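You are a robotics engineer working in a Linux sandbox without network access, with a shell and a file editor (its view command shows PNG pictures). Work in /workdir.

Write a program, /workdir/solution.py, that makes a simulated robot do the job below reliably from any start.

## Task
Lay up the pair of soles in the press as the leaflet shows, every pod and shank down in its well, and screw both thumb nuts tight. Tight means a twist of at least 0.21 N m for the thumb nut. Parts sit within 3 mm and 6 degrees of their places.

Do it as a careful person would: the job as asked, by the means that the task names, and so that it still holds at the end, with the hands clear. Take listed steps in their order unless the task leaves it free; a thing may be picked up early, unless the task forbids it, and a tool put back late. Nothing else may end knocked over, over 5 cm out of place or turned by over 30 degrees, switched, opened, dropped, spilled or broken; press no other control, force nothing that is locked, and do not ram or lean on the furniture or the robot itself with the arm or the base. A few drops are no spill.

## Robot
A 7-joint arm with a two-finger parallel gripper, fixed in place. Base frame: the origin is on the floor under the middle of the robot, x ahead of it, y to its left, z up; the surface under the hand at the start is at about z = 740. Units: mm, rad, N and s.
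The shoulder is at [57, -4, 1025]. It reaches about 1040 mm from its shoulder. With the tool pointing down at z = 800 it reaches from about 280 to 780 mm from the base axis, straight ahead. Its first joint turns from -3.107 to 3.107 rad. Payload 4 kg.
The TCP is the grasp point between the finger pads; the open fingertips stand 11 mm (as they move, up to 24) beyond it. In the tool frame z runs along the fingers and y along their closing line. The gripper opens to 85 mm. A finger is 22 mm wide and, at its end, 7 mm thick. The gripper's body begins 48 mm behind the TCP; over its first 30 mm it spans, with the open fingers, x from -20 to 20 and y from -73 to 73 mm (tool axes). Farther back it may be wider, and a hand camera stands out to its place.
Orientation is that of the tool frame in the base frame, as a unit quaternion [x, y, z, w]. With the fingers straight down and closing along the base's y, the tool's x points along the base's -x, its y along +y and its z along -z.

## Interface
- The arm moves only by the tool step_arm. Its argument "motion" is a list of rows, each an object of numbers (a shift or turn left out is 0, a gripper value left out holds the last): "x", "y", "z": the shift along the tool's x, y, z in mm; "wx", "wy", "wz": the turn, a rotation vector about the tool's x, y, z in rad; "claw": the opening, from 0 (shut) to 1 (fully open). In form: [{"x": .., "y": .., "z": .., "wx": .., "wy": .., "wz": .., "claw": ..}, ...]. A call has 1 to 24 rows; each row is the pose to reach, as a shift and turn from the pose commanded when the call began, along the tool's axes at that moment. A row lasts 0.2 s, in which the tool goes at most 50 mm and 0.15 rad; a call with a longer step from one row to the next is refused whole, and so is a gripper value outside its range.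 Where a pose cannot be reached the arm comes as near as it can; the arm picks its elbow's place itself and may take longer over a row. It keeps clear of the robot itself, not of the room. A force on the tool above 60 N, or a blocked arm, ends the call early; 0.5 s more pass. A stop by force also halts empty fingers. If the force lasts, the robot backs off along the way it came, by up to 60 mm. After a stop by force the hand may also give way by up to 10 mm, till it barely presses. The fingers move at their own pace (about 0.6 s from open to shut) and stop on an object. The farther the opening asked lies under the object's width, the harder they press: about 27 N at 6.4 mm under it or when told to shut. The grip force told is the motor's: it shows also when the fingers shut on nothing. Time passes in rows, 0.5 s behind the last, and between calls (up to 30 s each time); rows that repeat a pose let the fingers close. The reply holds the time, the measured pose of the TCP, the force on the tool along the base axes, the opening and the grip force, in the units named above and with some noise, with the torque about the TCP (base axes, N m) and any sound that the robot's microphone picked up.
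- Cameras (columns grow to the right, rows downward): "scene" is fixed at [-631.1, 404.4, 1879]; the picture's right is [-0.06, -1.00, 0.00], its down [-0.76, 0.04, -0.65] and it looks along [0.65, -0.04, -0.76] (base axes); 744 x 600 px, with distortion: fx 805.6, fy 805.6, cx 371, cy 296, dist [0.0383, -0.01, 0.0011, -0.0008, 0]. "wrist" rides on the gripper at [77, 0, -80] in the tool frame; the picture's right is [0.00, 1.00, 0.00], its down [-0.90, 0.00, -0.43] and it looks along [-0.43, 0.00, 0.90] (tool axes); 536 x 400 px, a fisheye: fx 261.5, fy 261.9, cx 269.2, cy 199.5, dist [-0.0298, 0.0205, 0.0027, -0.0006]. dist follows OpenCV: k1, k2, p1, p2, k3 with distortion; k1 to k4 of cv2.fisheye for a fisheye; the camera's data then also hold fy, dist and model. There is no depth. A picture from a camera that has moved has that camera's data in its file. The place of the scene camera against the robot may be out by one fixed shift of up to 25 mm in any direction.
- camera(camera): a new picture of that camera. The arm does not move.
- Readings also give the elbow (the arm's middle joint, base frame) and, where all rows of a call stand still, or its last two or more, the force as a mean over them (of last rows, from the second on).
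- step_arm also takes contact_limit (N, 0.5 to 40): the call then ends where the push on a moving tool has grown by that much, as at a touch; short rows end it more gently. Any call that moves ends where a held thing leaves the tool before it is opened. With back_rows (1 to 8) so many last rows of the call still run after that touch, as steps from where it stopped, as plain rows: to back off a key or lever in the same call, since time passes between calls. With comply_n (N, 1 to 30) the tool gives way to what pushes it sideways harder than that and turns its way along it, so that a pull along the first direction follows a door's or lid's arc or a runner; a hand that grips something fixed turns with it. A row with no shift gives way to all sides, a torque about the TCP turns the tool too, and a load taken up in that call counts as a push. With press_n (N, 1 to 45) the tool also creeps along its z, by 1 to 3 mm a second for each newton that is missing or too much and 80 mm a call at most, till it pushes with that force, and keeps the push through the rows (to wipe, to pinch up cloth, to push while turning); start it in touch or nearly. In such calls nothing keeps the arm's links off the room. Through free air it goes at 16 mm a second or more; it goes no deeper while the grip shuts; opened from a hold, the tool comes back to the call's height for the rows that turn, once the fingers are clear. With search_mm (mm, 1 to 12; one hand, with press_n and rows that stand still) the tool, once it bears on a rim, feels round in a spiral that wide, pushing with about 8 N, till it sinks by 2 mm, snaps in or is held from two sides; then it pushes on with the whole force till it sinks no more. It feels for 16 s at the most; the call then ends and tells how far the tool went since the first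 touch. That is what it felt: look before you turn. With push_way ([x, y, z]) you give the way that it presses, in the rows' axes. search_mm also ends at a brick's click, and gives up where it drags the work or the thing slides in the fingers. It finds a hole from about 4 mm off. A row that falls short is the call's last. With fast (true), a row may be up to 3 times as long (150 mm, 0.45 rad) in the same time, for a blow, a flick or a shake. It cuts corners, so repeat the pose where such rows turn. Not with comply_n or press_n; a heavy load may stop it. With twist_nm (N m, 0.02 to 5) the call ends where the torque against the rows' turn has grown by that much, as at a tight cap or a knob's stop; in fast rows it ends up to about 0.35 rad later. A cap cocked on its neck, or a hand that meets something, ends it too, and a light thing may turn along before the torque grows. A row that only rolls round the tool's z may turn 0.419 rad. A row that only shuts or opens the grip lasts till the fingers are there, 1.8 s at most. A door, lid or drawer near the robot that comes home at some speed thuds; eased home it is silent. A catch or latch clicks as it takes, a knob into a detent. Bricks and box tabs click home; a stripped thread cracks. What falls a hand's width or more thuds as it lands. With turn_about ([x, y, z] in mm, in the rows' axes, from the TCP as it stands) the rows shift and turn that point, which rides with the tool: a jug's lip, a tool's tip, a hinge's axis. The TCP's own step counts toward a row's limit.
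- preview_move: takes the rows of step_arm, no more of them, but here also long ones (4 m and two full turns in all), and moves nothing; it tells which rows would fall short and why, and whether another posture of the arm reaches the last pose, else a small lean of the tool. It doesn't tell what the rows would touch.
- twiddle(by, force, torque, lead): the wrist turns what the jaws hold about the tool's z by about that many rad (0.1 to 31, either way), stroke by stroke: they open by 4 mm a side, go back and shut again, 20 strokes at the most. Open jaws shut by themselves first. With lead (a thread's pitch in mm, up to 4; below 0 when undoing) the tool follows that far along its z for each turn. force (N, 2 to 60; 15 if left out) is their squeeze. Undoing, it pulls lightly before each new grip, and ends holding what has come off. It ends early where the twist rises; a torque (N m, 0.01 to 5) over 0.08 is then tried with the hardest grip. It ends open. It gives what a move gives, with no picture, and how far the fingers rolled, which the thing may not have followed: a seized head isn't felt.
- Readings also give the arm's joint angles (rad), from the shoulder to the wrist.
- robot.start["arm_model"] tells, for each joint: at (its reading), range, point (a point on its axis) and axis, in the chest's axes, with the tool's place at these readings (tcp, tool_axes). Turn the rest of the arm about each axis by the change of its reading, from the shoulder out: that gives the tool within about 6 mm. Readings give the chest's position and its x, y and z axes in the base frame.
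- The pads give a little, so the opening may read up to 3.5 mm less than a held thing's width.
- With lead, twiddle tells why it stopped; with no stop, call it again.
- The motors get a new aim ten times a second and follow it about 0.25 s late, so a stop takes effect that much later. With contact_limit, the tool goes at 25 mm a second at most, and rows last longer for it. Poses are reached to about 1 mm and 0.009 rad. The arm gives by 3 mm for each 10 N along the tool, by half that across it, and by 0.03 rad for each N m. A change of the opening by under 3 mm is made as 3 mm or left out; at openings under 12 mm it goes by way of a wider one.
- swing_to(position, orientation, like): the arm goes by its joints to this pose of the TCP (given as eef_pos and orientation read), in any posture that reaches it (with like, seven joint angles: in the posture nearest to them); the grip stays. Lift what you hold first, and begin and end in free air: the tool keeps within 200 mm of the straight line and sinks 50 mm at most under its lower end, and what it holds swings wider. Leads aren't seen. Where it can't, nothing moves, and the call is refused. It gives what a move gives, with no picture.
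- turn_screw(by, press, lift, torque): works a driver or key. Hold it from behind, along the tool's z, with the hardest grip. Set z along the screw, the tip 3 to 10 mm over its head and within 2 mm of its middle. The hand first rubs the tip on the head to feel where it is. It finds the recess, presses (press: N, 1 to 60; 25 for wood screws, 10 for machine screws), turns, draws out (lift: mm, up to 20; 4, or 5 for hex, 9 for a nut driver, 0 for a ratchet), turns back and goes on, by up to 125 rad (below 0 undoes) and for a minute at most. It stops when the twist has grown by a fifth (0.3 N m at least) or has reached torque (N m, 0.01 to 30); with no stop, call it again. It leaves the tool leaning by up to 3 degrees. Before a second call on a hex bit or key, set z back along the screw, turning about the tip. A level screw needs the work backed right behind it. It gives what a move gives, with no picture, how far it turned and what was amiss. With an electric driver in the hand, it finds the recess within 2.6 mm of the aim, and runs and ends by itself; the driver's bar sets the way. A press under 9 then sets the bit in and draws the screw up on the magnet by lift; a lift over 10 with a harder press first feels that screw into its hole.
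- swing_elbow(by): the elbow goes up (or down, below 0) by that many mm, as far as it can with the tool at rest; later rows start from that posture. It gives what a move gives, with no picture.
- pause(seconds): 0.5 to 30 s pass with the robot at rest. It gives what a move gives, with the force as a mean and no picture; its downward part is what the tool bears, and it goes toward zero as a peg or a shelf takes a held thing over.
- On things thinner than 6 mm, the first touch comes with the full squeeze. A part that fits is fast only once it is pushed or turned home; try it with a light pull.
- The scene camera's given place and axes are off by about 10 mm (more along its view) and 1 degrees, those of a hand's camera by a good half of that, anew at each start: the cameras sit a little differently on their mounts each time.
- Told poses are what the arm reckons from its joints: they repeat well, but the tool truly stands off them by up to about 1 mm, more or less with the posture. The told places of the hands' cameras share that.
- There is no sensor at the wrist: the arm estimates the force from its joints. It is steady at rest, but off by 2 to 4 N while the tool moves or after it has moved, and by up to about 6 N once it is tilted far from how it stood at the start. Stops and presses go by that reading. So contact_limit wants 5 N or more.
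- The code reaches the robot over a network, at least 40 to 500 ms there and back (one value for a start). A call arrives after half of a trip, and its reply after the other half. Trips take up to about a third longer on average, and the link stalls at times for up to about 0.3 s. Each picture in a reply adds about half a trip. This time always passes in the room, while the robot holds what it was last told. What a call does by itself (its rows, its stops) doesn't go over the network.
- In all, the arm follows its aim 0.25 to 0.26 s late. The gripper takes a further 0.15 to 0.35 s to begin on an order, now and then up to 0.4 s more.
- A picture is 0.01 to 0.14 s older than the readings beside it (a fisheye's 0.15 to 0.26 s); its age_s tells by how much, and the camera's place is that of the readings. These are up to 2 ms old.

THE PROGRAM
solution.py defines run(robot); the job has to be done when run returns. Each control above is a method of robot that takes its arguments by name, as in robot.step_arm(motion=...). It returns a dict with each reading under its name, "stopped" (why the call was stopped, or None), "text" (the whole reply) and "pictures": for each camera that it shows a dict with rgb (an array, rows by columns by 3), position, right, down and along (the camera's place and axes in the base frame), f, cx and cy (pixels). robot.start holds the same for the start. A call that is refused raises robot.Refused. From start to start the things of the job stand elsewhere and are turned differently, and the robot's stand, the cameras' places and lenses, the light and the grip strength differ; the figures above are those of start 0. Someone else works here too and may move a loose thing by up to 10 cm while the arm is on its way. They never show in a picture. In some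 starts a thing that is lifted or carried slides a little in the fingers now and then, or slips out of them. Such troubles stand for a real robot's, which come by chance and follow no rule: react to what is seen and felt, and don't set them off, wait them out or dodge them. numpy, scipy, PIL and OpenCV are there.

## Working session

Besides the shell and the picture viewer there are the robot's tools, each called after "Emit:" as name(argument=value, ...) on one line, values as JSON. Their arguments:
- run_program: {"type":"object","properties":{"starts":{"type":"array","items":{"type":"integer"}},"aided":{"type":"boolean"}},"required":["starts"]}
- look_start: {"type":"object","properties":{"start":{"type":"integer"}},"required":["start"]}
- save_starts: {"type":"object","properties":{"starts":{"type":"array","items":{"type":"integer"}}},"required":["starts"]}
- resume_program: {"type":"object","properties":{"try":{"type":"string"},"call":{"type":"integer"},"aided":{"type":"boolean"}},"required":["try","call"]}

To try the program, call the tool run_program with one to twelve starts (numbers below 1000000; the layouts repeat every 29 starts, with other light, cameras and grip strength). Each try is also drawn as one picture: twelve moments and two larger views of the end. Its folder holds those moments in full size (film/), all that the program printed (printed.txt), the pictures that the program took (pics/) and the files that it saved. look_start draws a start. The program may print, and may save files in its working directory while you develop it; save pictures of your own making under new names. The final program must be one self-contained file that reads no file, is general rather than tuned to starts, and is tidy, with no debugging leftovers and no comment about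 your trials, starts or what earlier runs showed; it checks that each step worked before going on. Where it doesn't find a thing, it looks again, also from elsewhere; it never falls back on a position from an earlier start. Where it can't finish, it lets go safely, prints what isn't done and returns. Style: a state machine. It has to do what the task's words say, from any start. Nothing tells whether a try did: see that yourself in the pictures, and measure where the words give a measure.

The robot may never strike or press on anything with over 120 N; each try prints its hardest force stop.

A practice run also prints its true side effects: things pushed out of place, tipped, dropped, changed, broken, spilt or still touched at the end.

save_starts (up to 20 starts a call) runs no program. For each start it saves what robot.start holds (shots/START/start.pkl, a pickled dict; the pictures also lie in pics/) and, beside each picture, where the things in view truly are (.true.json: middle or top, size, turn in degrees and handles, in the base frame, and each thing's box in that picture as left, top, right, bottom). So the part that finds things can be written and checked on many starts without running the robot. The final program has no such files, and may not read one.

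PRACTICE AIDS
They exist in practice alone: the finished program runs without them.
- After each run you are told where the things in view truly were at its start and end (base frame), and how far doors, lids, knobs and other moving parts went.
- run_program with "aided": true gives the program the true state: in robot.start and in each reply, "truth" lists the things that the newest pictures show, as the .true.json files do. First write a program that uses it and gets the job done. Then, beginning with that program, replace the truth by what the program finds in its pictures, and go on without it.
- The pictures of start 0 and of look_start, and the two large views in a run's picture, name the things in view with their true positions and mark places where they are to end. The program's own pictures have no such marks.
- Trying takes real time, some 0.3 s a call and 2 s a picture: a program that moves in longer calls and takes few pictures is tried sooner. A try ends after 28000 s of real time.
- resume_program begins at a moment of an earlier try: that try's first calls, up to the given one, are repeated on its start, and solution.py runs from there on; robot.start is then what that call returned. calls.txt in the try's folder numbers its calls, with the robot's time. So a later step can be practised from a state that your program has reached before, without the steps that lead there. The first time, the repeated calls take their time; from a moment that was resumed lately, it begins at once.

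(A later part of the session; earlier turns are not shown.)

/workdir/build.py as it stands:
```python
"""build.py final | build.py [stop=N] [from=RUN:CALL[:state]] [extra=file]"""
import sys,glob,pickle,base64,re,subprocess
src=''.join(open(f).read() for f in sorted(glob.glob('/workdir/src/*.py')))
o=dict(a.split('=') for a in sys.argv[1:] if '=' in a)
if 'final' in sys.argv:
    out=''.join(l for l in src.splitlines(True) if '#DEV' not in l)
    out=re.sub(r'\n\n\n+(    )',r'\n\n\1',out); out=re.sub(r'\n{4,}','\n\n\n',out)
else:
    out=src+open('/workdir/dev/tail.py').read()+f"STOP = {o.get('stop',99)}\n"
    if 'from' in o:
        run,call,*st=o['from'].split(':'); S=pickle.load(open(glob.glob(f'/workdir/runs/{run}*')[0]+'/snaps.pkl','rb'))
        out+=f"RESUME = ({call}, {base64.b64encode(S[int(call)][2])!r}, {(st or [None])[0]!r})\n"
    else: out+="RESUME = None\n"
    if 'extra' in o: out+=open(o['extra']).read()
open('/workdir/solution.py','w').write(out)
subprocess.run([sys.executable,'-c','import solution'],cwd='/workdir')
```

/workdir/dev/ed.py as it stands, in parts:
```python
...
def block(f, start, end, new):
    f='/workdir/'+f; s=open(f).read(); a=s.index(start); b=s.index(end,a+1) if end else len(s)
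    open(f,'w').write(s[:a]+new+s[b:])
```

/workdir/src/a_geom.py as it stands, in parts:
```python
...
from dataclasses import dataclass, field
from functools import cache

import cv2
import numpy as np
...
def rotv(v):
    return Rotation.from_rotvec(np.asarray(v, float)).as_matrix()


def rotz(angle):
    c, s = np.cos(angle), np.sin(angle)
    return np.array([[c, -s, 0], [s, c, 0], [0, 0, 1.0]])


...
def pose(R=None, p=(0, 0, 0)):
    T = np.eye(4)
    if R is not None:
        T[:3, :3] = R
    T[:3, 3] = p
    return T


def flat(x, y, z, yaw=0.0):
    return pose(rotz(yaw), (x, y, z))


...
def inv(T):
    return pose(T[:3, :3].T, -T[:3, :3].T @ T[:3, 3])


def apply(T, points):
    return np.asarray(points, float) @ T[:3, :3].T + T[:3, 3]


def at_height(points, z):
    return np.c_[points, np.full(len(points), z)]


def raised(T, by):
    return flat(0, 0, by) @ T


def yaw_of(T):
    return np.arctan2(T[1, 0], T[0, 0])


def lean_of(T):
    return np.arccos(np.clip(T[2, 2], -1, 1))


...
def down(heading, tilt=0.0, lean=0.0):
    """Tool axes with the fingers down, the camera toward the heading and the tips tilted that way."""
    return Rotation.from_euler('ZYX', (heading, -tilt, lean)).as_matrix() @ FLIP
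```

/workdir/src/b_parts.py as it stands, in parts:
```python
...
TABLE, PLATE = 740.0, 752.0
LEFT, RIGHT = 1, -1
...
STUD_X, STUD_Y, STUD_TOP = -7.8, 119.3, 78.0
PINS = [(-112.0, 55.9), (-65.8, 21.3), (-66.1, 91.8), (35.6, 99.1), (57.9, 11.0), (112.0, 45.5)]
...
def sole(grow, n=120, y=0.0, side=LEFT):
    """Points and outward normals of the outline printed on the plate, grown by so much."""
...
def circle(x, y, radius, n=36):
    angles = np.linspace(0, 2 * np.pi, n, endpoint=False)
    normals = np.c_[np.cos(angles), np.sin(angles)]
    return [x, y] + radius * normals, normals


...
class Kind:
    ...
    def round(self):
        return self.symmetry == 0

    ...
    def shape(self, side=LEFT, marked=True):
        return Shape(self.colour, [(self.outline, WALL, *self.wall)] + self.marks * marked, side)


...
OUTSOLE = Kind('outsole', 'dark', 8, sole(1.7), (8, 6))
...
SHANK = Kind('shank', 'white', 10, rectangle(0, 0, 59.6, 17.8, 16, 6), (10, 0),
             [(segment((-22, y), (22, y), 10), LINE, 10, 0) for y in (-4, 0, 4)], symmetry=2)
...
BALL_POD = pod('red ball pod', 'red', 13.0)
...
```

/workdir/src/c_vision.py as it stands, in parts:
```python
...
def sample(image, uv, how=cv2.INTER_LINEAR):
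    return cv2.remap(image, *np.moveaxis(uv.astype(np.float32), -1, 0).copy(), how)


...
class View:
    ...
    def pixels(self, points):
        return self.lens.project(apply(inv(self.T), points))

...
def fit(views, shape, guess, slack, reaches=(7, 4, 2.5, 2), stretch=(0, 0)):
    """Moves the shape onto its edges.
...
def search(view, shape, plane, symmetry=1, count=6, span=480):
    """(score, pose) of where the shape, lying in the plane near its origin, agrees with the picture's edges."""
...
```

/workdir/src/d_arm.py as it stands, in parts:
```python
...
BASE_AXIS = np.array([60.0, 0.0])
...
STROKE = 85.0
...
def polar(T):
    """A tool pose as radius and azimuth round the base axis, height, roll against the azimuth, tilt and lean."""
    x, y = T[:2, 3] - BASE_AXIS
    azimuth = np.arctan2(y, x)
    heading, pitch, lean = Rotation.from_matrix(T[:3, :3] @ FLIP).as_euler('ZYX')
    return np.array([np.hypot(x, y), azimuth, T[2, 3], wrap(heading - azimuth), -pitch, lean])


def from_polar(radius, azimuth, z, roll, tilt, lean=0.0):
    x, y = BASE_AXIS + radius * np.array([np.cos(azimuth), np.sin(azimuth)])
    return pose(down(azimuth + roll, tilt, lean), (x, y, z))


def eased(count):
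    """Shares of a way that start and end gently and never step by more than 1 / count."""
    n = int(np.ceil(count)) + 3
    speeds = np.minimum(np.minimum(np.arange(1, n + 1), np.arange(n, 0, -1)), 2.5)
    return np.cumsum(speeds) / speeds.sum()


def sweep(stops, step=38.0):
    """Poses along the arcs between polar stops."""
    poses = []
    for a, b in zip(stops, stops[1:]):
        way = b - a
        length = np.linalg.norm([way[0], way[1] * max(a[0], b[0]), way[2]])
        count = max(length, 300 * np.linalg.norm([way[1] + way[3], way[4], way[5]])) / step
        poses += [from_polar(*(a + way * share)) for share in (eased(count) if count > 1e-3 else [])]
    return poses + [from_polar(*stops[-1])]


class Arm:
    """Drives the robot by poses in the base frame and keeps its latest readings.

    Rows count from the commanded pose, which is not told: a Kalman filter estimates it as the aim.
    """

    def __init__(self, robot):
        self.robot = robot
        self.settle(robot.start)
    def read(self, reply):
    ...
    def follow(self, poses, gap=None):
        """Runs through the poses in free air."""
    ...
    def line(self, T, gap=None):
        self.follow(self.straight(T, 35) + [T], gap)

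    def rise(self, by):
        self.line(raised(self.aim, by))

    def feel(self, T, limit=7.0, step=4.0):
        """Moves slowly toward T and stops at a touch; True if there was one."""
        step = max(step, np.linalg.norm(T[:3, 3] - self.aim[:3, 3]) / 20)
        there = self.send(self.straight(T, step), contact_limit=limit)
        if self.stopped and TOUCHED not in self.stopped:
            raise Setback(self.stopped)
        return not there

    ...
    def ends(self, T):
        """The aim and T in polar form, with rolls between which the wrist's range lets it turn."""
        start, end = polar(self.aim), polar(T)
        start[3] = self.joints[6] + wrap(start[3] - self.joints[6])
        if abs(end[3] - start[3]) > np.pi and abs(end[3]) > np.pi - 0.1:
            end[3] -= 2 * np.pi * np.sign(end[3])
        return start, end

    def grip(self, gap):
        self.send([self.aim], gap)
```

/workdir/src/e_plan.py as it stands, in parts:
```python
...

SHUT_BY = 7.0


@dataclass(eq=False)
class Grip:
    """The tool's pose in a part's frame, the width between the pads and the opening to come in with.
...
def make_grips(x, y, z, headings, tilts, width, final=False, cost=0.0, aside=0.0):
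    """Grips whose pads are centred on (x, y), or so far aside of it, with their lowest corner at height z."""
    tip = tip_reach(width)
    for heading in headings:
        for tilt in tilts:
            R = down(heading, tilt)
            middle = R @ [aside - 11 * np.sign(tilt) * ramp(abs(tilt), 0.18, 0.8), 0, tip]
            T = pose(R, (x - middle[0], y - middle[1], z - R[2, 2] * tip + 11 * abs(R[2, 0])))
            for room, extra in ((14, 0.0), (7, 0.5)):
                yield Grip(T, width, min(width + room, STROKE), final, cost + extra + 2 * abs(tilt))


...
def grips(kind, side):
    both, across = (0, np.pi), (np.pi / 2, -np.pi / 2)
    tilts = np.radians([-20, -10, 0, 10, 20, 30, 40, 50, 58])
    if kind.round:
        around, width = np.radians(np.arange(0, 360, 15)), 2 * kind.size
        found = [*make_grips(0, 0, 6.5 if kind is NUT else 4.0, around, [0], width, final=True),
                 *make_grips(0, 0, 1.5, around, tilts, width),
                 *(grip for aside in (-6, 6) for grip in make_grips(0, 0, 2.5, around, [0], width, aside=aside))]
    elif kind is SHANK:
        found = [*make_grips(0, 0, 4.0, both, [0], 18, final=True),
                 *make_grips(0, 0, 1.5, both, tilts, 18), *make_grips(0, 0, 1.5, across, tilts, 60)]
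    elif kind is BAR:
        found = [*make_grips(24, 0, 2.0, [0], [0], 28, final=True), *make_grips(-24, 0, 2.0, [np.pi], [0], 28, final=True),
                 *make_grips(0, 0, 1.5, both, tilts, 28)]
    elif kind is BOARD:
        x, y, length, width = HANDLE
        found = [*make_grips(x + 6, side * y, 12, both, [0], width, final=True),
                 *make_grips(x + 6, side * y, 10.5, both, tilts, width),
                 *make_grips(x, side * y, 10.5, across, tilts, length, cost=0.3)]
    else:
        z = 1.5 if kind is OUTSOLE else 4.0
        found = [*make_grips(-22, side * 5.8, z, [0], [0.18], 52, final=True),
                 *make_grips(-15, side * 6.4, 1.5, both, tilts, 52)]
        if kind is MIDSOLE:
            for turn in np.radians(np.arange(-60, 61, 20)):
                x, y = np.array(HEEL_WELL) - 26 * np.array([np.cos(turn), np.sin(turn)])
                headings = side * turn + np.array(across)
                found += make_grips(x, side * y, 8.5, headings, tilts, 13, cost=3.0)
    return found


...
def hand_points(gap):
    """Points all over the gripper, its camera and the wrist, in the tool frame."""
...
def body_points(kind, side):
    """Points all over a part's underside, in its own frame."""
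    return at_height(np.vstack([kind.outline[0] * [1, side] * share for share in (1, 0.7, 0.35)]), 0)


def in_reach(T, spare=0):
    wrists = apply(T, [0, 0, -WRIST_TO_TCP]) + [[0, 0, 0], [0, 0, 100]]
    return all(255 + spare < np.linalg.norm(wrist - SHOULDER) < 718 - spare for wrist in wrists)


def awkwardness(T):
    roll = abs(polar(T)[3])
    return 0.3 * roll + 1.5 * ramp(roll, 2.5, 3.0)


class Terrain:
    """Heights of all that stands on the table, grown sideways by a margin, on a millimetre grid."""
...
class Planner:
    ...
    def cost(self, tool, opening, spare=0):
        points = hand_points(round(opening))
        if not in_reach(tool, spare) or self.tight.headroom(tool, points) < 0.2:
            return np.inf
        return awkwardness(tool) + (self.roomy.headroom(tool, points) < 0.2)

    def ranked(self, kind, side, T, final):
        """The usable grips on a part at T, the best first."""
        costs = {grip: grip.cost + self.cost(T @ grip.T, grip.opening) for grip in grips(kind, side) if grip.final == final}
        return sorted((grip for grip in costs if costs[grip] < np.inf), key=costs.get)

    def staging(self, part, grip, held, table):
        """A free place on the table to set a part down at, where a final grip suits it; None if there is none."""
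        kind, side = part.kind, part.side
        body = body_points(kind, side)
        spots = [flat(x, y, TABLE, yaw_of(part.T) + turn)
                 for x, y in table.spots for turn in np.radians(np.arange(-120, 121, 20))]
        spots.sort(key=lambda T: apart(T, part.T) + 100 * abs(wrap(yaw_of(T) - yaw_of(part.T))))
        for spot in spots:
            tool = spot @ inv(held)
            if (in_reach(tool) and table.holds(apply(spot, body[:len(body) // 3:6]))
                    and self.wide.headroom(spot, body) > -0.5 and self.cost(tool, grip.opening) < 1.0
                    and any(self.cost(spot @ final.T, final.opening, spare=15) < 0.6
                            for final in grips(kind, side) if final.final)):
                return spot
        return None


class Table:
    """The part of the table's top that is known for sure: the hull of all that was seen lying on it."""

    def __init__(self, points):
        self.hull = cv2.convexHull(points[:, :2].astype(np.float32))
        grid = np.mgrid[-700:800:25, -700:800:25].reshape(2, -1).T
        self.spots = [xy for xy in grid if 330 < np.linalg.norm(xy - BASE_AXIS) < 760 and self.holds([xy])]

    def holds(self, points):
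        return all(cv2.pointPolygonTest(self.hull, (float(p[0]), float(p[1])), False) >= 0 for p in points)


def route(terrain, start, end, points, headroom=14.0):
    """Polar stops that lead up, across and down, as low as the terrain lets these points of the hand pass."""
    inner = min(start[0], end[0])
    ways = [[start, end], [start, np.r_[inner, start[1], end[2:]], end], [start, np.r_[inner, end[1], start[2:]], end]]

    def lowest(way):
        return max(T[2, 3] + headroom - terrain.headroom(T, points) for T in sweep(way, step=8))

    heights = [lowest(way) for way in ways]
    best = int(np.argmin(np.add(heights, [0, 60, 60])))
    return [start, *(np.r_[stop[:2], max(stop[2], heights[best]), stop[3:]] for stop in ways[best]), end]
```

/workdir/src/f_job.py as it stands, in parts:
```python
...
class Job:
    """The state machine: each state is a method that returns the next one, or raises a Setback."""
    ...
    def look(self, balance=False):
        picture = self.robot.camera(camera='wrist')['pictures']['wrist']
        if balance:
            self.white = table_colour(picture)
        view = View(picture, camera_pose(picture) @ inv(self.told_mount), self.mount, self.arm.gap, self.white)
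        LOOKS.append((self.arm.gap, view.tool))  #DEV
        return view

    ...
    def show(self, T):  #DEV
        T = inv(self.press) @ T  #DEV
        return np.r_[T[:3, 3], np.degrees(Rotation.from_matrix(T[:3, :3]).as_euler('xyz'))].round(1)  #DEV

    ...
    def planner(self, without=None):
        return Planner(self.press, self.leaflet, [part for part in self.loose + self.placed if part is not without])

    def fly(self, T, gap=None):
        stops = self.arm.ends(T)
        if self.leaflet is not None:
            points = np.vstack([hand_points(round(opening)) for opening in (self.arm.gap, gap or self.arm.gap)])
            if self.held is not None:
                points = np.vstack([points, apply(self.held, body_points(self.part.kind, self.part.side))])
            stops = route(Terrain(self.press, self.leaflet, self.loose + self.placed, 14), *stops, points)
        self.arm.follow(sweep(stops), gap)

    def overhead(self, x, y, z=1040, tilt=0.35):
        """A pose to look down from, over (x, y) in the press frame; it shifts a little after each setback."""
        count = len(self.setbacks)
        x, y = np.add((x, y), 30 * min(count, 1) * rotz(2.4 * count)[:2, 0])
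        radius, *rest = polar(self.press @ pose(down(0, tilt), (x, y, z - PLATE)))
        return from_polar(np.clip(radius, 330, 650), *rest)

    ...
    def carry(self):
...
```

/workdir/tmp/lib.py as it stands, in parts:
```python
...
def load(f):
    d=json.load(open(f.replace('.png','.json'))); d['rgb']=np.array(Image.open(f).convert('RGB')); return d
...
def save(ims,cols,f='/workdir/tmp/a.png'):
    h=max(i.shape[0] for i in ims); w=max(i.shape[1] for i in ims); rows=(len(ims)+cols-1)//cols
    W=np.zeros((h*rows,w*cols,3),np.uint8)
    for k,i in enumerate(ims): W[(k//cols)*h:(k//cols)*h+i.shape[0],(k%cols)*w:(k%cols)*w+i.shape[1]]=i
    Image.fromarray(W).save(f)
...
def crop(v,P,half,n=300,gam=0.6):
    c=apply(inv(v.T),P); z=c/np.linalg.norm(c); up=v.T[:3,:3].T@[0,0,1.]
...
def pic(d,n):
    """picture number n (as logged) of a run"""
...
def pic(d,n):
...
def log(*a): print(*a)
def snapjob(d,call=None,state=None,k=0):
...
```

Emit:
resume_program(try="022_start25", call=25)

```text
start 25: the program ran to its end; ended at 85 s after 13 calls; force stops 0; side effects: none; picture: runs/025_start25/film.png
truly, at the start (base frame, mm): left outsole middle [573.0, 312.0, 744.0], turned -93.0 degrees; left midsole middle [493.0, -220.0, 748.0], turned -90.0 degrees; left press board middle [403.0, 591.0, 752.0], turned 174.0 degrees; yellow heel pod middle [336.0, 328.0, 745.0], turned -88.0 degrees; red ball pod middle [311.0, 596.0, 745.0], turned 158.0 degrees; green small pod middle [269.0, 93.0, 745.0], turned 169.0 degrees; green small pod middle [299.0, 470.0, 745.0], turned -33.0 degrees; white arch shank middle [407.0, 260.0, 745.0], turned -30.0 degrees; right outsole middle [626.0, -108.0, 744.0], turned -83.0 degrees; right midsole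 middle [520.0, 417.0, 748.0], turned -92.0 degrees; right press board middle [515.0, -348.0, 752.0], turned 96.0 degrees; yellow heel pod middle [380.0, -445.0, 745.0], turned -103.0 degrees; red ball pod middle [396.0, -115.0, 745.0], turned 55.0 degrees; green small pod middle [361.0, 64.0, 745.0], turned 94.0 degrees; green small pod middle [267.0, -341.0, 745.0], turned 174.0 degrees; white arch shank middle [333.0, -323.0, 745.0], turned -61.0 degrees
truly, at the end (base frame, mm): left outsole middle [573.0, 312.0, 744.0], turned -93.0 degrees; left midsole middle [493.0, -220.0, 748.0], turned -90.0 degrees; left press board middle [403.0, 591.0, 752.0], turned 174.0 degrees; yellow heel pod middle [336.0, 328.0, 745.0], turned -88.0 degrees; red ball pod middle [312.0, 595.0, 753.0], turned 75.0 degrees; green small pod middle [269.0, 93.0, 745.0], turned 169.0 degrees; green small pod middle [299.0, 470.0, 745.0], turned -33.0 degrees; white arch shank middle [407.0, 260.0, 745.0], turned -30.0 degrees; right outsole middle [626.0, -108.0, 744.0], turned -83.0 degrees; right midsole middle [520.0, 417.0, 748.0], turned -92.0 degrees; right press board middle [515.0, -348.0, 752.0], turned 96.0 degrees; yellow heel pod middle [380.0, -445.0, 745.0], turned -103.0 degrees; red ball pod middle [396.0, -115.0, 745.0], turned 55.0 degrees; green small pod middle [361.0, 64.0, 745.0], turned 94.0 degrees; green small pod middle [267.0, -341.0, 745.0], turned 174.0 degrees; white arch shank middle [333.0, -323.0, 745.0], turned -61.0 degrees
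```

```bash
cd /workdir; python - <<'E'
exec(open('/workdir/tmp/lib.py').read())
d='runs/025_start25'; n=len(pickle.load(open(d+'/looks.pkl','rb')))
save([crop(pic(d,k+1),np.array([314,600,753.]),25,350,0.6) for k in range(n)],2)
E
```

```text
(no output)
```

View /workdir/tmp/a.png

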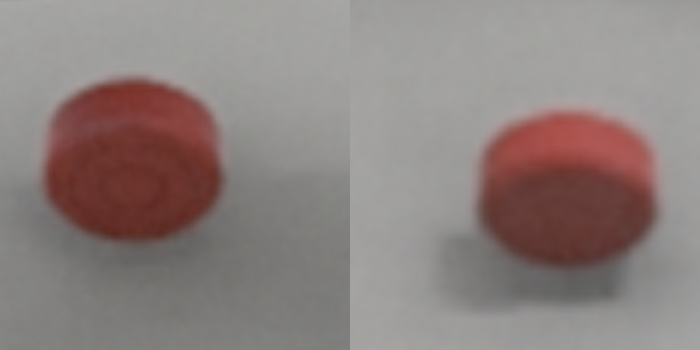

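```bash
cd /workdir; python - <<'E'
exec(open('/workdir/tmp/lib.py').read())
d='runs/025_start25'; ims=[]
for k in (1,2):
    c=crop(pic(d,k),np.array([314,600,753.]),25,350,1)[100:300,30:350].astype(float)[...,0]
    c=cv2.GaussianBlur(c,(0,0),2); m=np.median(c[c<np.percentile(c,30)])
    im=np.clip((c-m)*9+128,0,255).astype(np.uint8); ims.append(np.dstack([cv2.resize(im,None,fx=1.5,fy=1.5)]*3))
save(ims,2)
E
```

```text
(no output)
```

View /workdir/tmp/a.png

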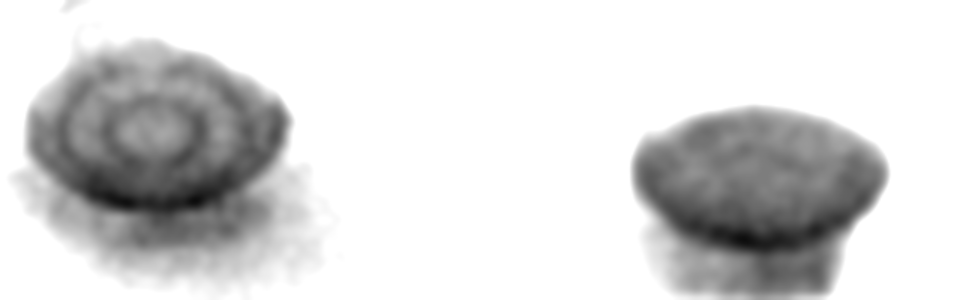

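```bash
cd /workdir; python - <<'E'
exec(open('/workdir/tmp/lib.py').read())
d='runs/025_start25'
for k in (1,2):
    v=pic(d,k); c=np.array([312,595,753.]); 
    n=v.T[:3,3]-c; print('dist',np.linalg.norm(n)); 
    ax=np.cross(v.tool[:3,1],[0,0,1.]); ax/=np.linalg.norm(ax); ax*=np.sign(ax@n)
    R=np.array([np.cross([0,0,1.],ax),[0,0,1.],ax]).T
    T=pose(R,c-5*ax); f=fit([v],BALL_POD.shape(marked=False),T,(5,5,0,0.02,0.1,0))
    print(f.match,[round(float(100*np.log(sample(v.rgb,v.pixels(apply(f.T,at_height(circle(0,0,r,60)[0],10)))[None],cv2.INTER_CUBIC)[0,:,0].mean())),1) for r in np.arange(1,11.6,0.8)])
E
```

```text
dist 175.90034924522345
1.0 [411.8, 411.3, 409.3, 405.1, 401.1, 403.4, 407.0, 407.8, 406.3, 402.1, 401.0, 403.1, 405.6, 411.5]
dist 224.22988601168979
1.0 [400.1, 400.5, 399.6, 398.7, 398.2, 398.3, 398.9, 398.8, 397.5, 395.6, 394.3, 394.6, 398.6, 408.1]
```

```bash
cd /workdir; cat > dev/x3.py <<'E'
def flip_test(self):
    for kind, xy, width, heights in ((BALL_POD, None, 25.7, (13, 5)), (SHANK, None, 60, (9, 5))):
        p = min((p for p in self.loose if p.kind is kind), key=lambda p: abs(polar(p.T)[0] - 600))
        pl = self.planner()
        g = min((g for g in grips(kind, LEFT) if g.width != 18 and abs(polar(p.T @ g.T)[4] - np.radians(58)) < 0.02), key=lambda g: pl.cost(p.T @ g.T, g.opening))
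        tool, centre = p.T @ g.T, apply(p.T, [0, 0, 5])
        log(kind.name, pl.cost(tool, g.opening))
        offset = tool[:3, :3].T @ (tool[:3, 3] - centre)
        for h in heights:
            self.fly(raised(tool, 35), g.opening)
            self.arm.feel(tool, 8, step=9)
            self.arm.grip(g.width - SHUT_BY)
            self.arm.rise(50)
            turn = pose(rotv(tool[:3, 1] * np.radians(-84)))
            goal = np.r_[centre[:2], TABLE + h]
            t2 = flat(*goal) @ turn @ flat(*-centre) @ tool
            t2 = min((flat(*centre[:2], 0, a) @ flat(*-centre[:2], 0) @ t2 for a in np.radians(range(-180, 180, 15))), key=lambda T: (not in_reach(T, 15)) * 10 + awkwardness(T))
            self.arm.follow(sweep(list(self.arm.ends(raised(t2, 50)))))
            self.arm.feel(raised(t2, -2), step=4)
            log('down', self.arm.T[2, 3] - t2[2, 3], self.arm.gap)
            self.arm.grip(g.opening)
            self.arm.rise(70)
            centre = goal
            R = down(yaw_of(t2), np.radians(58))
            tool = pose(R, centre + R @ offset)
        self.arm.line(pose(down(yaw_of(t2), 0.2), centre + [0, 0, 40]), 70)
        self.look(); log('at', centre)
        self.arm.rise(120)
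Job.flip_test = flip_test
PATIENCE = 1
E
python build.py from=022_start25:25:flip_test extra=dev/x3.py
```

```text
(no output)
```

Emit:
resume_program(try="022_start25", call=25)

```text
start 25: the program ran to its end; ended at 117 s after 25 calls; force stops 0; side effects: none; picture: runs/026_start25/film.png
truly, at the start (base frame, mm): left outsole middle [573.0, 312.0, 744.0], turned -93.0 degrees; left midsole middle [493.0, -220.0, 748.0], turned -90.0 degrees; left press board middle [403.0, 591.0, 752.0], turned 174.0 degrees; yellow heel pod middle [336.0, 328.0, 745.0], turned -88.0 degrees; red ball pod middle [311.0, 596.0, 745.0], turned 158.0 degrees; green small pod middle [269.0, 93.0, 745.0], turned 169.0 degrees; green small pod middle [299.0, 470.0, 745.0], turned -33.0 degrees; white arch shank middle [407.0, 260.0, 745.0], turned -30.0 degrees; right outsole middle [626.0, -108.0, 744.0], turned -83.0 degrees; right midsole middle [520.0, 417.0, 748.0], turned -92.0 degrees; right press board middle [515.0, -348.0, 752.0], turned 96.0 degrees; yellow heel pod middle [380.0, -445.0, 745.0], turned -103.0 degrees; red ball pod middle [396.0, -115.0, 745.0], turned 55.0 degrees; green small pod middle [361.0, 64.0, 745.0], turned 94.0 degrees; green small pod middle [267.0, -341.0, 745.0], turned 174.0 degrees; white arch shank middle [333.0, -323.0, 745.0], turned -61.0 degrees
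truly, at the end (base frame, mm): left outsole middle [573.0, 312.0, 744.0], turned -93.0 degrees; left midsole middle [493.0, -220.0, 748.0], turned -90.0 degrees; left press board middle [403.0, 591.0, 752.0], turned 174.0 degrees; yellow heel pod middle [336.0, 328.0, 745.0], turned -88.0 degrees; red ball pod middle [309.0, 597.0, 745.0], turned 81.0 degrees; green small pod middle [269.0, 93.0, 745.0], turned 169.0 degrees; green small pod middle [299.0, 470.0, 745.0], turned -33.0 degrees; white arch shank middle [407.0, 260.0, 745.0], turned -30.0 degrees; right outsole middle [626.0, -108.0, 744.0], turned -83.0 degrees; right midsole middle [520.0, 417.0, 748.0], turned -92.0 degrees; right press board middle [515.0, -348.0, 752.0], turned 96.0 degrees; yellow heel pod middle [380.0, -445.0, 745.0], turned -103.0 degrees; red ball pod middle [396.0, -115.0, 745.0], turned 55.0 degrees; green small pod middle [361.0, 64.0, 745.0], turned 94.0 degrees; green small pod middle [267.0, -341.0, 745.0], turned 174.0 degrees; white arch shank middle [333.0, -323.0, 745.0], turned -61.0 degrees
Stopped, as the arm fell short. Not done: outsole (left), outsole (right), midsole (left), midsole (right), shank (left), shank (right), yellow heel pod (left), yellow heel pod (right), red ball pod (left), red ball pod (right), green small pod (left), green small pod (right), green small pod (left), green small pod (right), press board (left), press board (right), bar, thumb nut (left), thumb nut (right), tightening the nuts.
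```

```bash
cd /workdir; cut -c1-120 runs/026_start25/log.txt | head -20; python - <<'E'
exec(open('/workdir/tmp/lib.py').read())
import re
d='runs/026_start25'; A=[np.array(re.search(r'\[(.*)\]',l)[1].split(),float) for l in open(d+'/log.txt') if ' at [' in l]
save([crop(pic(d,k+1),a,40,400,0.9) for k,a in enumerate(A)],2)
E
```

```text
  0 red ball pod 0.04
  0 down -0.61 25.7
  0 down 4.29 25.7
  1 at [309.99 596.09 745.  ]
  1 shank inf
  1    off by [-1.55  0.94 -8.14 -0.01 -0.02  0.01] er_gap: 74.4
gripper_force: 0.0
joint angles: [-0.279, 1.785, -1.719, 1.215, 0.824, 1.714, 1.59]
elbow: [452.9, -126.1, 941.0]
joints allow a turn about the tool's z of: [5.934, -1.571]
chest position: [-0.0, -0.4, 1024.7]
chest axes: [[1.0, 0.0, -0.0001], [0.0, 1.0, 0.0002], [0.0001, -0.0002, 1.0]]
  1    off by [-1.33  0.53 -8.15 -0.01 -0.01 -0.  ] p: 74.4
gripper_force: 0.2
joint angles: [-0.278, 1.787, -1.719, 1.208, 0.819, 1.717, 1.6]
elbow: [452.9, -125.1, 940.0]
joints allow a turn about the tool's z of: [5.934, -1.571]
chest position: [0.1, -0.6, 1024.7]
chest axes: [[1.0, -0.0001, -0.0003], [0.0001, 1.0, 0.0004], [0.0003, -0.0004, 1.0]]
  1 !! setback in flip_test the arm fell short
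```

View /workdir/tmp/a.png

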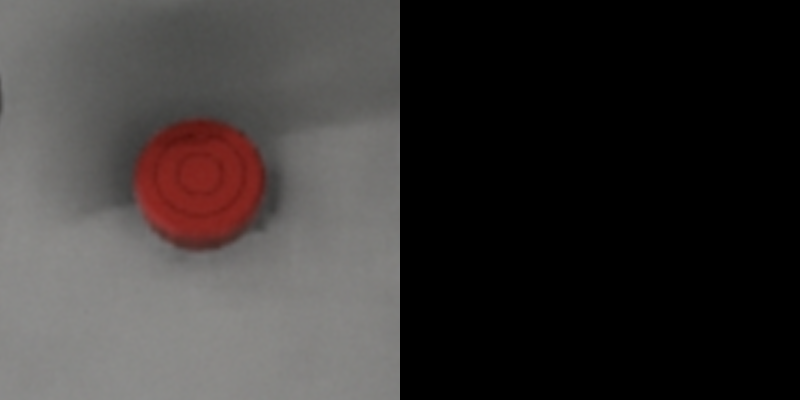

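```bash
cd /workdir
python - <<'E'
from dev.ed import *
block('src/d_arm.py',"def sweep(stops","class Arm:",'''def mileage(stops):
    """How far along their path these polar stops lie; a turn counts as 300 mm a radian."""
    radius, azimuth, z, roll, tilt, lean = np.diff(stops, axis=0).T
    shift = np.linalg.norm([radius, azimuth * stops[1:, 0], z], axis=0)
    turn = 300 * np.linalg.norm([azimuth + roll, tilt, lean], axis=0)
    return np.r_[0, np.cumsum(np.maximum(shift, turn) + 1e-9)]


def resample(stops, shares):
    miles = mileage(stops)
    return np.column_stack([np.interp(shares * miles[-1], miles, column) for column in stops.T])


def sweep(legs, step):
    """Poses along legs of polar stops, slowing down between the legs."""
    stops = [resample(leg, eased(mileage(leg)[-1] / step)) for leg in legs if mileage(leg)[-1] > 0.5]
    return [from_polar(*stop) for stop in np.vstack([*stops, legs[-1][-1]])]


''')
block('src/e_plan.py',"def route(",None,'''def bowed(start, end, press, x):
    """Polar stops 10 mm apart from start to end, on a way that bows out to this x of the press frame if one is given."""
    t = np.linspace(0, np.pi, 300)
    stops = start + np.outer(1 - np.sign(np.cos(t)) * np.abs(np.cos(t)) ** 0.6, end - start) / 2
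    if x is not None:
        a, b = (apply(inv(press), from_polar(*stop)[:3, 3]) for stop in (start, end))
        way = a + np.outer(1 - np.sign(np.cos(t)) * np.abs(np.cos(t)) ** 0.6, b - a) / 2
        way[:, 0] += (x - way[:, 0]) * np.abs(np.sin(t)) ** 0.6
        ahead, left = (apply(press, way)[:, :2] - BASE_AXIS).T
        stops[:, 0], stops[:, 1] = np.hypot(ahead, left), np.arctan2(left, ahead)
    return resample(stops, np.linspace(0, 1, int(mileage(stops)[-1] / 10) + 2))


def route(terrain, start, end, points, headroom):
    """Legs that lead up, across and down with these points of the hand just over the terrain.

    Low ways are preferred to short ones, so that what slips out of the fingers does not fall far.
    """
    best, least = None, np.inf
    for x in (None, -170, -140, -90, -40, 40, 90):
        stops = bowed(start, end, inv(terrain.to_press), x)
        miles, poses = mileage(stops), [from_polar(*stop) for stop in stops]
        needs = stops[:, 2] + headroom - [terrain.headroom(T, points) for T in poses]
        slopes = needs - 0.8 * np.maximum(np.abs(miles[:, None] - miles) - 20, 0)
        unhindered = (slopes.max(1) <= stops[:, 2]).all()
        stops[:, 2] = np.maximum(stops[:, 2], slopes.max(1))
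        whole = np.vstack([start, stops, end])
        cost = np.diff(mileage(whole)) @ (1 + ((whole[1:, 2] - min(start[2], end[2])) / 30) ** 2)
        if cost < least and (x is None or all(in_reach(from_polar(*stop)) for stop in stops[2:-2:2])):
            best, least = [whole[:2], stops, whole[-2:]], cost
        if unhindered:
            break
    return best


''')
block('src/e_plan.py',"    def staging(","class Table:",'''    def staging(self, part, grip, held, table):
        """A free place on the table to set a part down at, where a final grip suits it; None if there is none."""
        body = body_points(part.kind, part.side)
        finals = [final for final in grips(part.kind, part.side) if final.final]
        heading = yaw_of(part.T @ inv(held) @ rotz4) - yaw_of(inv(held) @ rotz4)
        spots = sorted(((np.hypot(*(xy - part.T[:2, 3])) + 100 * abs(turn), *xy, heading + turn)
                        for xy in table.spots for turn in np.radians(np.arange(-180, 180, 15))))
        for terrain, spare, limit in ((self.wide, 15, 0.6), (self.roomy, 5, 0.95), (self.roomy, 0, np.inf)):
            for _, x, y, yaw in spots:
                spot = flat(x, y, TABLE, yaw)
                tool = spot @ inv(held)
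                if (in_reach(tool) and terrain.headroom(spot, body) > -0.5
                        and table.holds(apply(spot, body[:len(body) // 3:6]))
                        and any(self.cost(spot @ final.T, final.opening, spare) < limit for final in finals)
                        and self.cost(tool, grip.opening) < limit + 0.4):
                    return spot
        return None


'''.replace("        heading = yaw_of(part.T @ inv(held) @ rotz4) - yaw_of(inv(held) @ rotz4)\n",
"        heading = heading_of(part.T @ inv(held)) - heading_of(inv(held))\n"))
sub('src/a_geom.py','''def lean_of(T):''','''def heading_of(tool):
    """The heading of a tool pose, told by its closing line, which stays about level."""
    return np.arctan2(tool[0, 1], -tool[1, 1])


def lean_of(T):''')
block('src/f_job.py',"    def fly(self","    def overhead(",'''    def fly(self, T, gap=None):
        start, end = self.arm.ends(T)
        if self.leaflet is None:
            self.arm.follow(sweep([bowed(start, end, None, None)], 38), gap)
            return
        points = np.vstack([hand_points(round(opening)) for opening in (self.arm.gap, gap or self.arm.gap)])
        headroom, step = 14.0, 38
        if self.held is not None:
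            points = np.vstack([points, apply(self.held, body_points(self.part.kind, self.part.side))])
            headroom, step = 8 + 0.055 * self.part.kind.size, 30
        terrain = Terrain(self.press, self.leaflet, self.loose + self.placed, 14)
        self.arm.follow(sweep(route(terrain, start, end, points, headroom), step), gap)

''')
E
cat > tmp/t9.py <<'E'
exec(open('/workdir/tmp/lib.py').read())
j=snapjob('runs/022_start9',state='seek')
p=[p for p in j.loose if p.kind is OUTSOLE and p.side==LEFT][0]
pl=j.planner(); o=j.planner(without=p)
for g in pl.ranked(p.kind,p.side,p.T,False)[:3]:
    t=time.time(); s=o.staging(p,g,inv(g.T),j.table)
    print(polar(p.T@g.T).round(2),g.opening,None if s is None else (j.show(s),[polar(s@f.T).round(2) for f in grips(p.kind,p.side) if f.final][0]),time.time()-t)
# routes
class A:
    def follow(s,poses,gap=None): s.poses=poses
im=np.full((520,1300,3),255,np.uint8)
d='runs/022_start8'
S=pickle.load(open('runs/022_start0/snaps.pkl','rb'))
for c,v in S.items():
    if v[0]!='carry': continue
    j=snapjob('runs/022_start0',c); j.arm.follow=lambda poses,gap=None: setattr(j,'poses',poses)
    t=time.time(); _l=log; log=lambda *a:None; j.carry(); log=_l; t=time.time()-t
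    P=np.array([apply(inv(j.press),(T@j.held)[:3,3]) for T in j.poses])
    print(v[1],len(P),'peak',P[:,2].max().round(),'xmin',P[:,0].min().round(),round(t,2), 'maxstep',max(np.linalg.norm((b-a)[:3,3]) for a,b in zip(j.poses,j.poses[1:])).round())
    for a,b in zip(P,P[1:]): cv2.line(im,(int(650-a[1]),int(250-a[0])),(int(650-b[1]),int(250-b[0])),tuple(int(x) for x in cv2.applyColorMap(np.uint8([[np.clip((a[2]+12)*2.3,0,255)]]),cv2.COLORMAP_JET)[0,0,::-1]),2)
for s in (1,-1):
    for x,y in PINS: cv2.circle(im,(int(650-s*y),int(250-x)),4,(0,0,0),-1)
    cv2.circle(im,(int(650-s*STUD_Y),int(250-STUD_X)),7,(0,0,0),2)
save([im],1)
E
python tmp/t9.py
```

```text
[706.44   1.07 763.82  -0.22   0.17  -0.  ] 66 (array([ 16.9, 197.7, -12. ,   0. ,   0. ,  18.8]), array([629.73,   1.08, 763.86,   0.03,   0.18,   0.  ])) 1.4192869663238525
[705.79   1.07 764.73  -0.22   0.35  -0.  ] 66 None 1.8265104293823242
[704.99   1.07 764.95  -0.22   0.52   0.  ] 66 None 1.719557285308838
outsole (left) 22 peak 48.0 xmin -142.0 0.32 maxstep 27.0
outsole (right) 23 peak 48.0 xmin -144.0 0.33 maxstep 26.0
midsole (left) 28 peak 48.0 xmin -146.0 0.36 maxstep 28.0
midsole (right) 30 peak 48.0 xmin -146.0 0.37 maxstep 28.0
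shank (left) 23 peak 44.0 xmin -128.0 0.37 maxstep 27.0
shank (left) 22 peak 39.0 xmin -12.0 0.37 maxstep 27.0
shank (right) 26 peak 44.0 xmin -106.0 0.39 maxstep 27.0
yellow heel pod (left) 24 peak 43.0 xmin -195.0 0.36 maxstep 25.0
yellow heel pod (right) 33 peak 43.0 xmin -209.0 0.39 maxstep 27.0
red ball pod (left) 29 peak 43.0 xmin -189.0 0.34 maxstep 27.0
red ball pod (right) 31 peak 43.0 xmin -170.0 0.38 maxstep 28.0
green small pod (left) 29 peak 43.0 xmin -165.0 0.35 maxstep 27.0
green small pod (right) 31 peak 43.0 xmin -184.0 0.36 maxstep 27.0
green small pod (left) 24 peak 39.0 xmin -186.0 0.35 maxstep 27.0
green small pod (left) 19 peak 39.0 xmin 69.0 0.35 maxstep 21.0
green small pod (right) 35 peak 43.0 xmin -204.0 0.4 maxstep 28.0
press board (left) 27 peak 48.0 xmin -168.0 0.35 maxstep 27.0
press board (right) 29 peak 48.0 xmin -168.0 0.37 maxstep 27.0
bar 20 peak 93.0 xmin -211.0 0.33 maxstep 25.0
thumb nut (left) 15 peak 92.0 xmin -167.0 0.31 maxstep 25.0
thumb nut (right) 14 peak 92.0 xmin -115.0 0.31 maxstep 22.0
```

View /workdir/tmp/a.png

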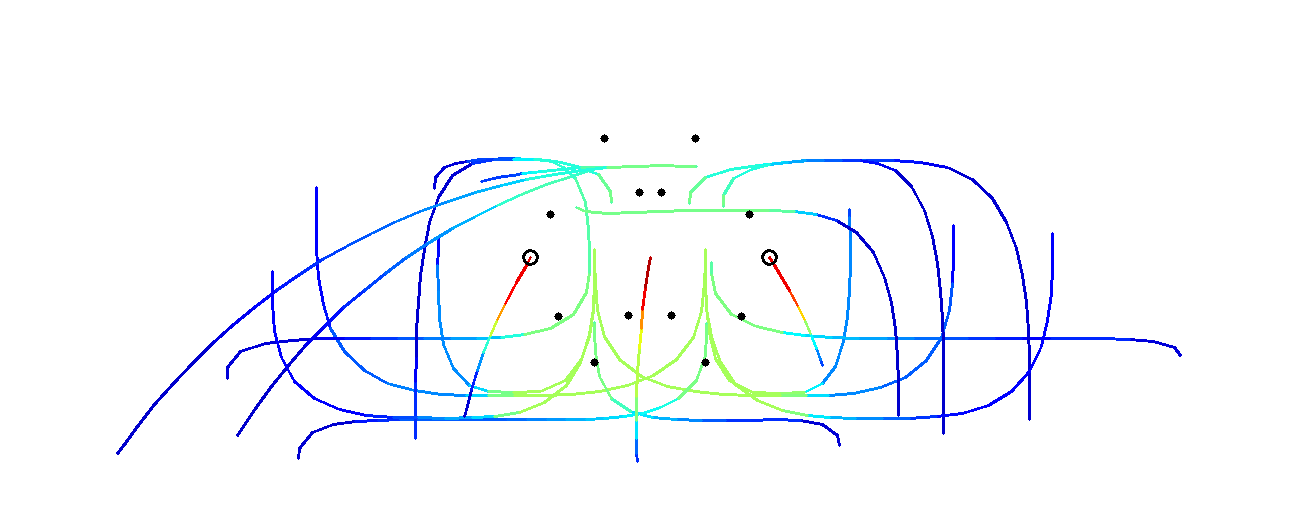

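```bash
cd /workdir; python - <<'E'
from dev.ed import *
sub('src/e_plan.py',"((self.wide, 15, 0.6), (self.roomy, 5, 0.95), (self.roomy, 0, np.inf))","((self.wide, 15, 0.6), (self.roomy, 5, 1.0), (self.roomy, 0, 1.7), (self.roomy, 0, np.inf))",
"""    t = np.linspace(0, np.pi, 300)
    stops = start + np.outer(1 - np.sign(np.cos(t)) * np.abs(np.cos(t)) ** 0.6, end - start) / 2
""","""    t = np.linspace(0, np.pi, 300)
    shares = (1 - np.sign(np.cos(t)) * np.abs(np.cos(t)) ** 0.6) / 2
    stops = start + np.outer(shares, end - start)
""","        way = a + np.outer(1 - np.sign(np.cos(t)) * np.abs(np.cos(t)) ** 0.6, b - a) / 2\n","        way = a + np.outer(shares, b - a)\n",
"def bowed(start, end, press, x):","def bowed(start, end, press=None, x=None):",
"yield Grip(T, width, min(width + room, STROKE), final, cost + extra + 2 * abs(tilt))","yield Grip(T, width, min(width + room, STROKE), final, cost + extra + 0.5 * abs(tilt))",
"""        costs = {grip: grip.cost + self.cost(T @ grip.T, grip.opening) for grip in grips(kind, side) if grip.final == final}
""","""        costs = {grip: grip.cost + self.cost(T @ grip.T, grip.opening) + np.abs(polar(T @ grip.T)[4:]) @ (1.5, 4)
                 for grip in grips(kind, side) if grip.final == final}
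""",
"""                 *(grip for aside in (-6, 6) for grip in make_grips(0, 0, 2.5, around, [0], width, aside=aside))]
""","""                 *make_grips(0, 0, 5.0, around, tilts[2:], width, cost=1.0),
                 *(grip for aside in (-6, 6) for grip in make_grips(0, 0, 2.5, around, [0], width, cost=0.4, aside=aside))]
""",
"""        found = [*make_grips(0, 0, 4.0, both, [0], 18, final=True),
                 *make_grips(0, 0, 1.5, both, tilts, 18), *make_grips(0, 0, 1.5, across, tilts, 60)]
""","""        found = [*make_grips(0, 0, 4.0, both, [0], 18, final=True), *make_grips(0, 0, 1.5, across, tilts, 60)]
        for x, z in product((0, -14, 14, -27, 27), (1.5, 5.0)):
            found += make_grips(x, 0, z, both, tilts, 18, cost=abs(x) / 30 + z / 5)
""",
"""                 *make_grips(0, 0, 1.5, both, tilts, 28)]
""","""                 *(grip for x in range(-60, 61, 20) for grip in make_grips(x, 0, 1.5, both, tilts, 28, cost=abs(x) / 20))]
""",
"""                 *make_grips(-15, side * 6.4, 1.5, both, tilts, 52)]
""","""                 *make_grips(-15, side * 6.4, 1.5, both, tilts, 52)]
        for x, y, turn, width, cost in SOLE_NECKS:
            found += make_grips(x, side * y, 1.5, side * turn + np.array(both), tilts, width, cost=cost)
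""",
"SHUT_BY = 7.0\n","SHUT_BY = 7.0\nSOLE_NECKS = []\n")
sub('src/a_geom.py',"from functools import cache\n","from functools import cache\nfrom itertools import product\n")
sub('src/f_job.py',"bowed(start, end, None, None)","bowed(start, end)")
E
python - <<'E'
exec(open('/workdir/tmp/lib.py').read())
P,N=sole(1.9,2000)
for x in range(-85,80,10):
    best=None
    for turn in np.radians(np.arange(-30,31,2)):
        Q=(P-[x,4])@rotz(turn)[:2,:2]; n=N@rotz(turn)[:2,:2]
        m=np.abs(Q[:,0])<11; 
        hi=Q[m][Q[m][:,1].argmax()]; lo=Q[m][Q[m][:,1].argmin()]
        c=np.abs(Q[:,0])<0.6; up=n[c&(Q[:,1]>0)][0]; dn=n[c&(Q[:,1]<0)][0]
        bad=max(abs(up[0]),abs(dn[0]))
        if best is None or bad<best[0]: best=(bad,turn,hi[1]-lo[1],rotz(turn)[:2,:2]@[0,(hi[1]+lo[1])/2]+[x,4])
    print(x,np.degrees(best[:2]).round(1),round(best[2],1),best[3].round(1))
E
```

```text
-85 [16.2  0. ] 60.7 [-85.    1.2]
-75 [5.2 2. ] 61.0 [-74.9   1.1]
-65 [3.5 4. ] 61.0 [-64.8   1.6]
-55 [7.5 6. ] 60.9 [-54.9   2.7]
-45 [8.5 6. ] 59.2 [-45.    3.5]
-35 [7.8 6. ] 56.5 [-35.1   4.5]
-25 [3.4 6. ] 53.6 [-25.2   5.6]
-15 [2.4 4. ] 53.3 [-15.1   6. ]
-5 [8.8 0. ] 57.0 [-5.   6.9]
5 [12.6 -2. ] 62.2 [5.1 6.5]
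15 [14.4 -6. ] 67.4 [15.2  6.3]
25 [ 14.5 -10. ] 71.7 [25.3  5.5]
35 [ 11.3 -14. ] 74.5 [35.   4.2]
45 [  6.3 -16. ] 75.3 [44.4  2. ]
55 [  0.4 -16. ] 75.3 [53.7 -0.6]
65 [  8.2 -14. ] 75.3 [63.3 -3. ]
75 [ 14.9 -12. ] 74.0 [73.1 -4.9]
```

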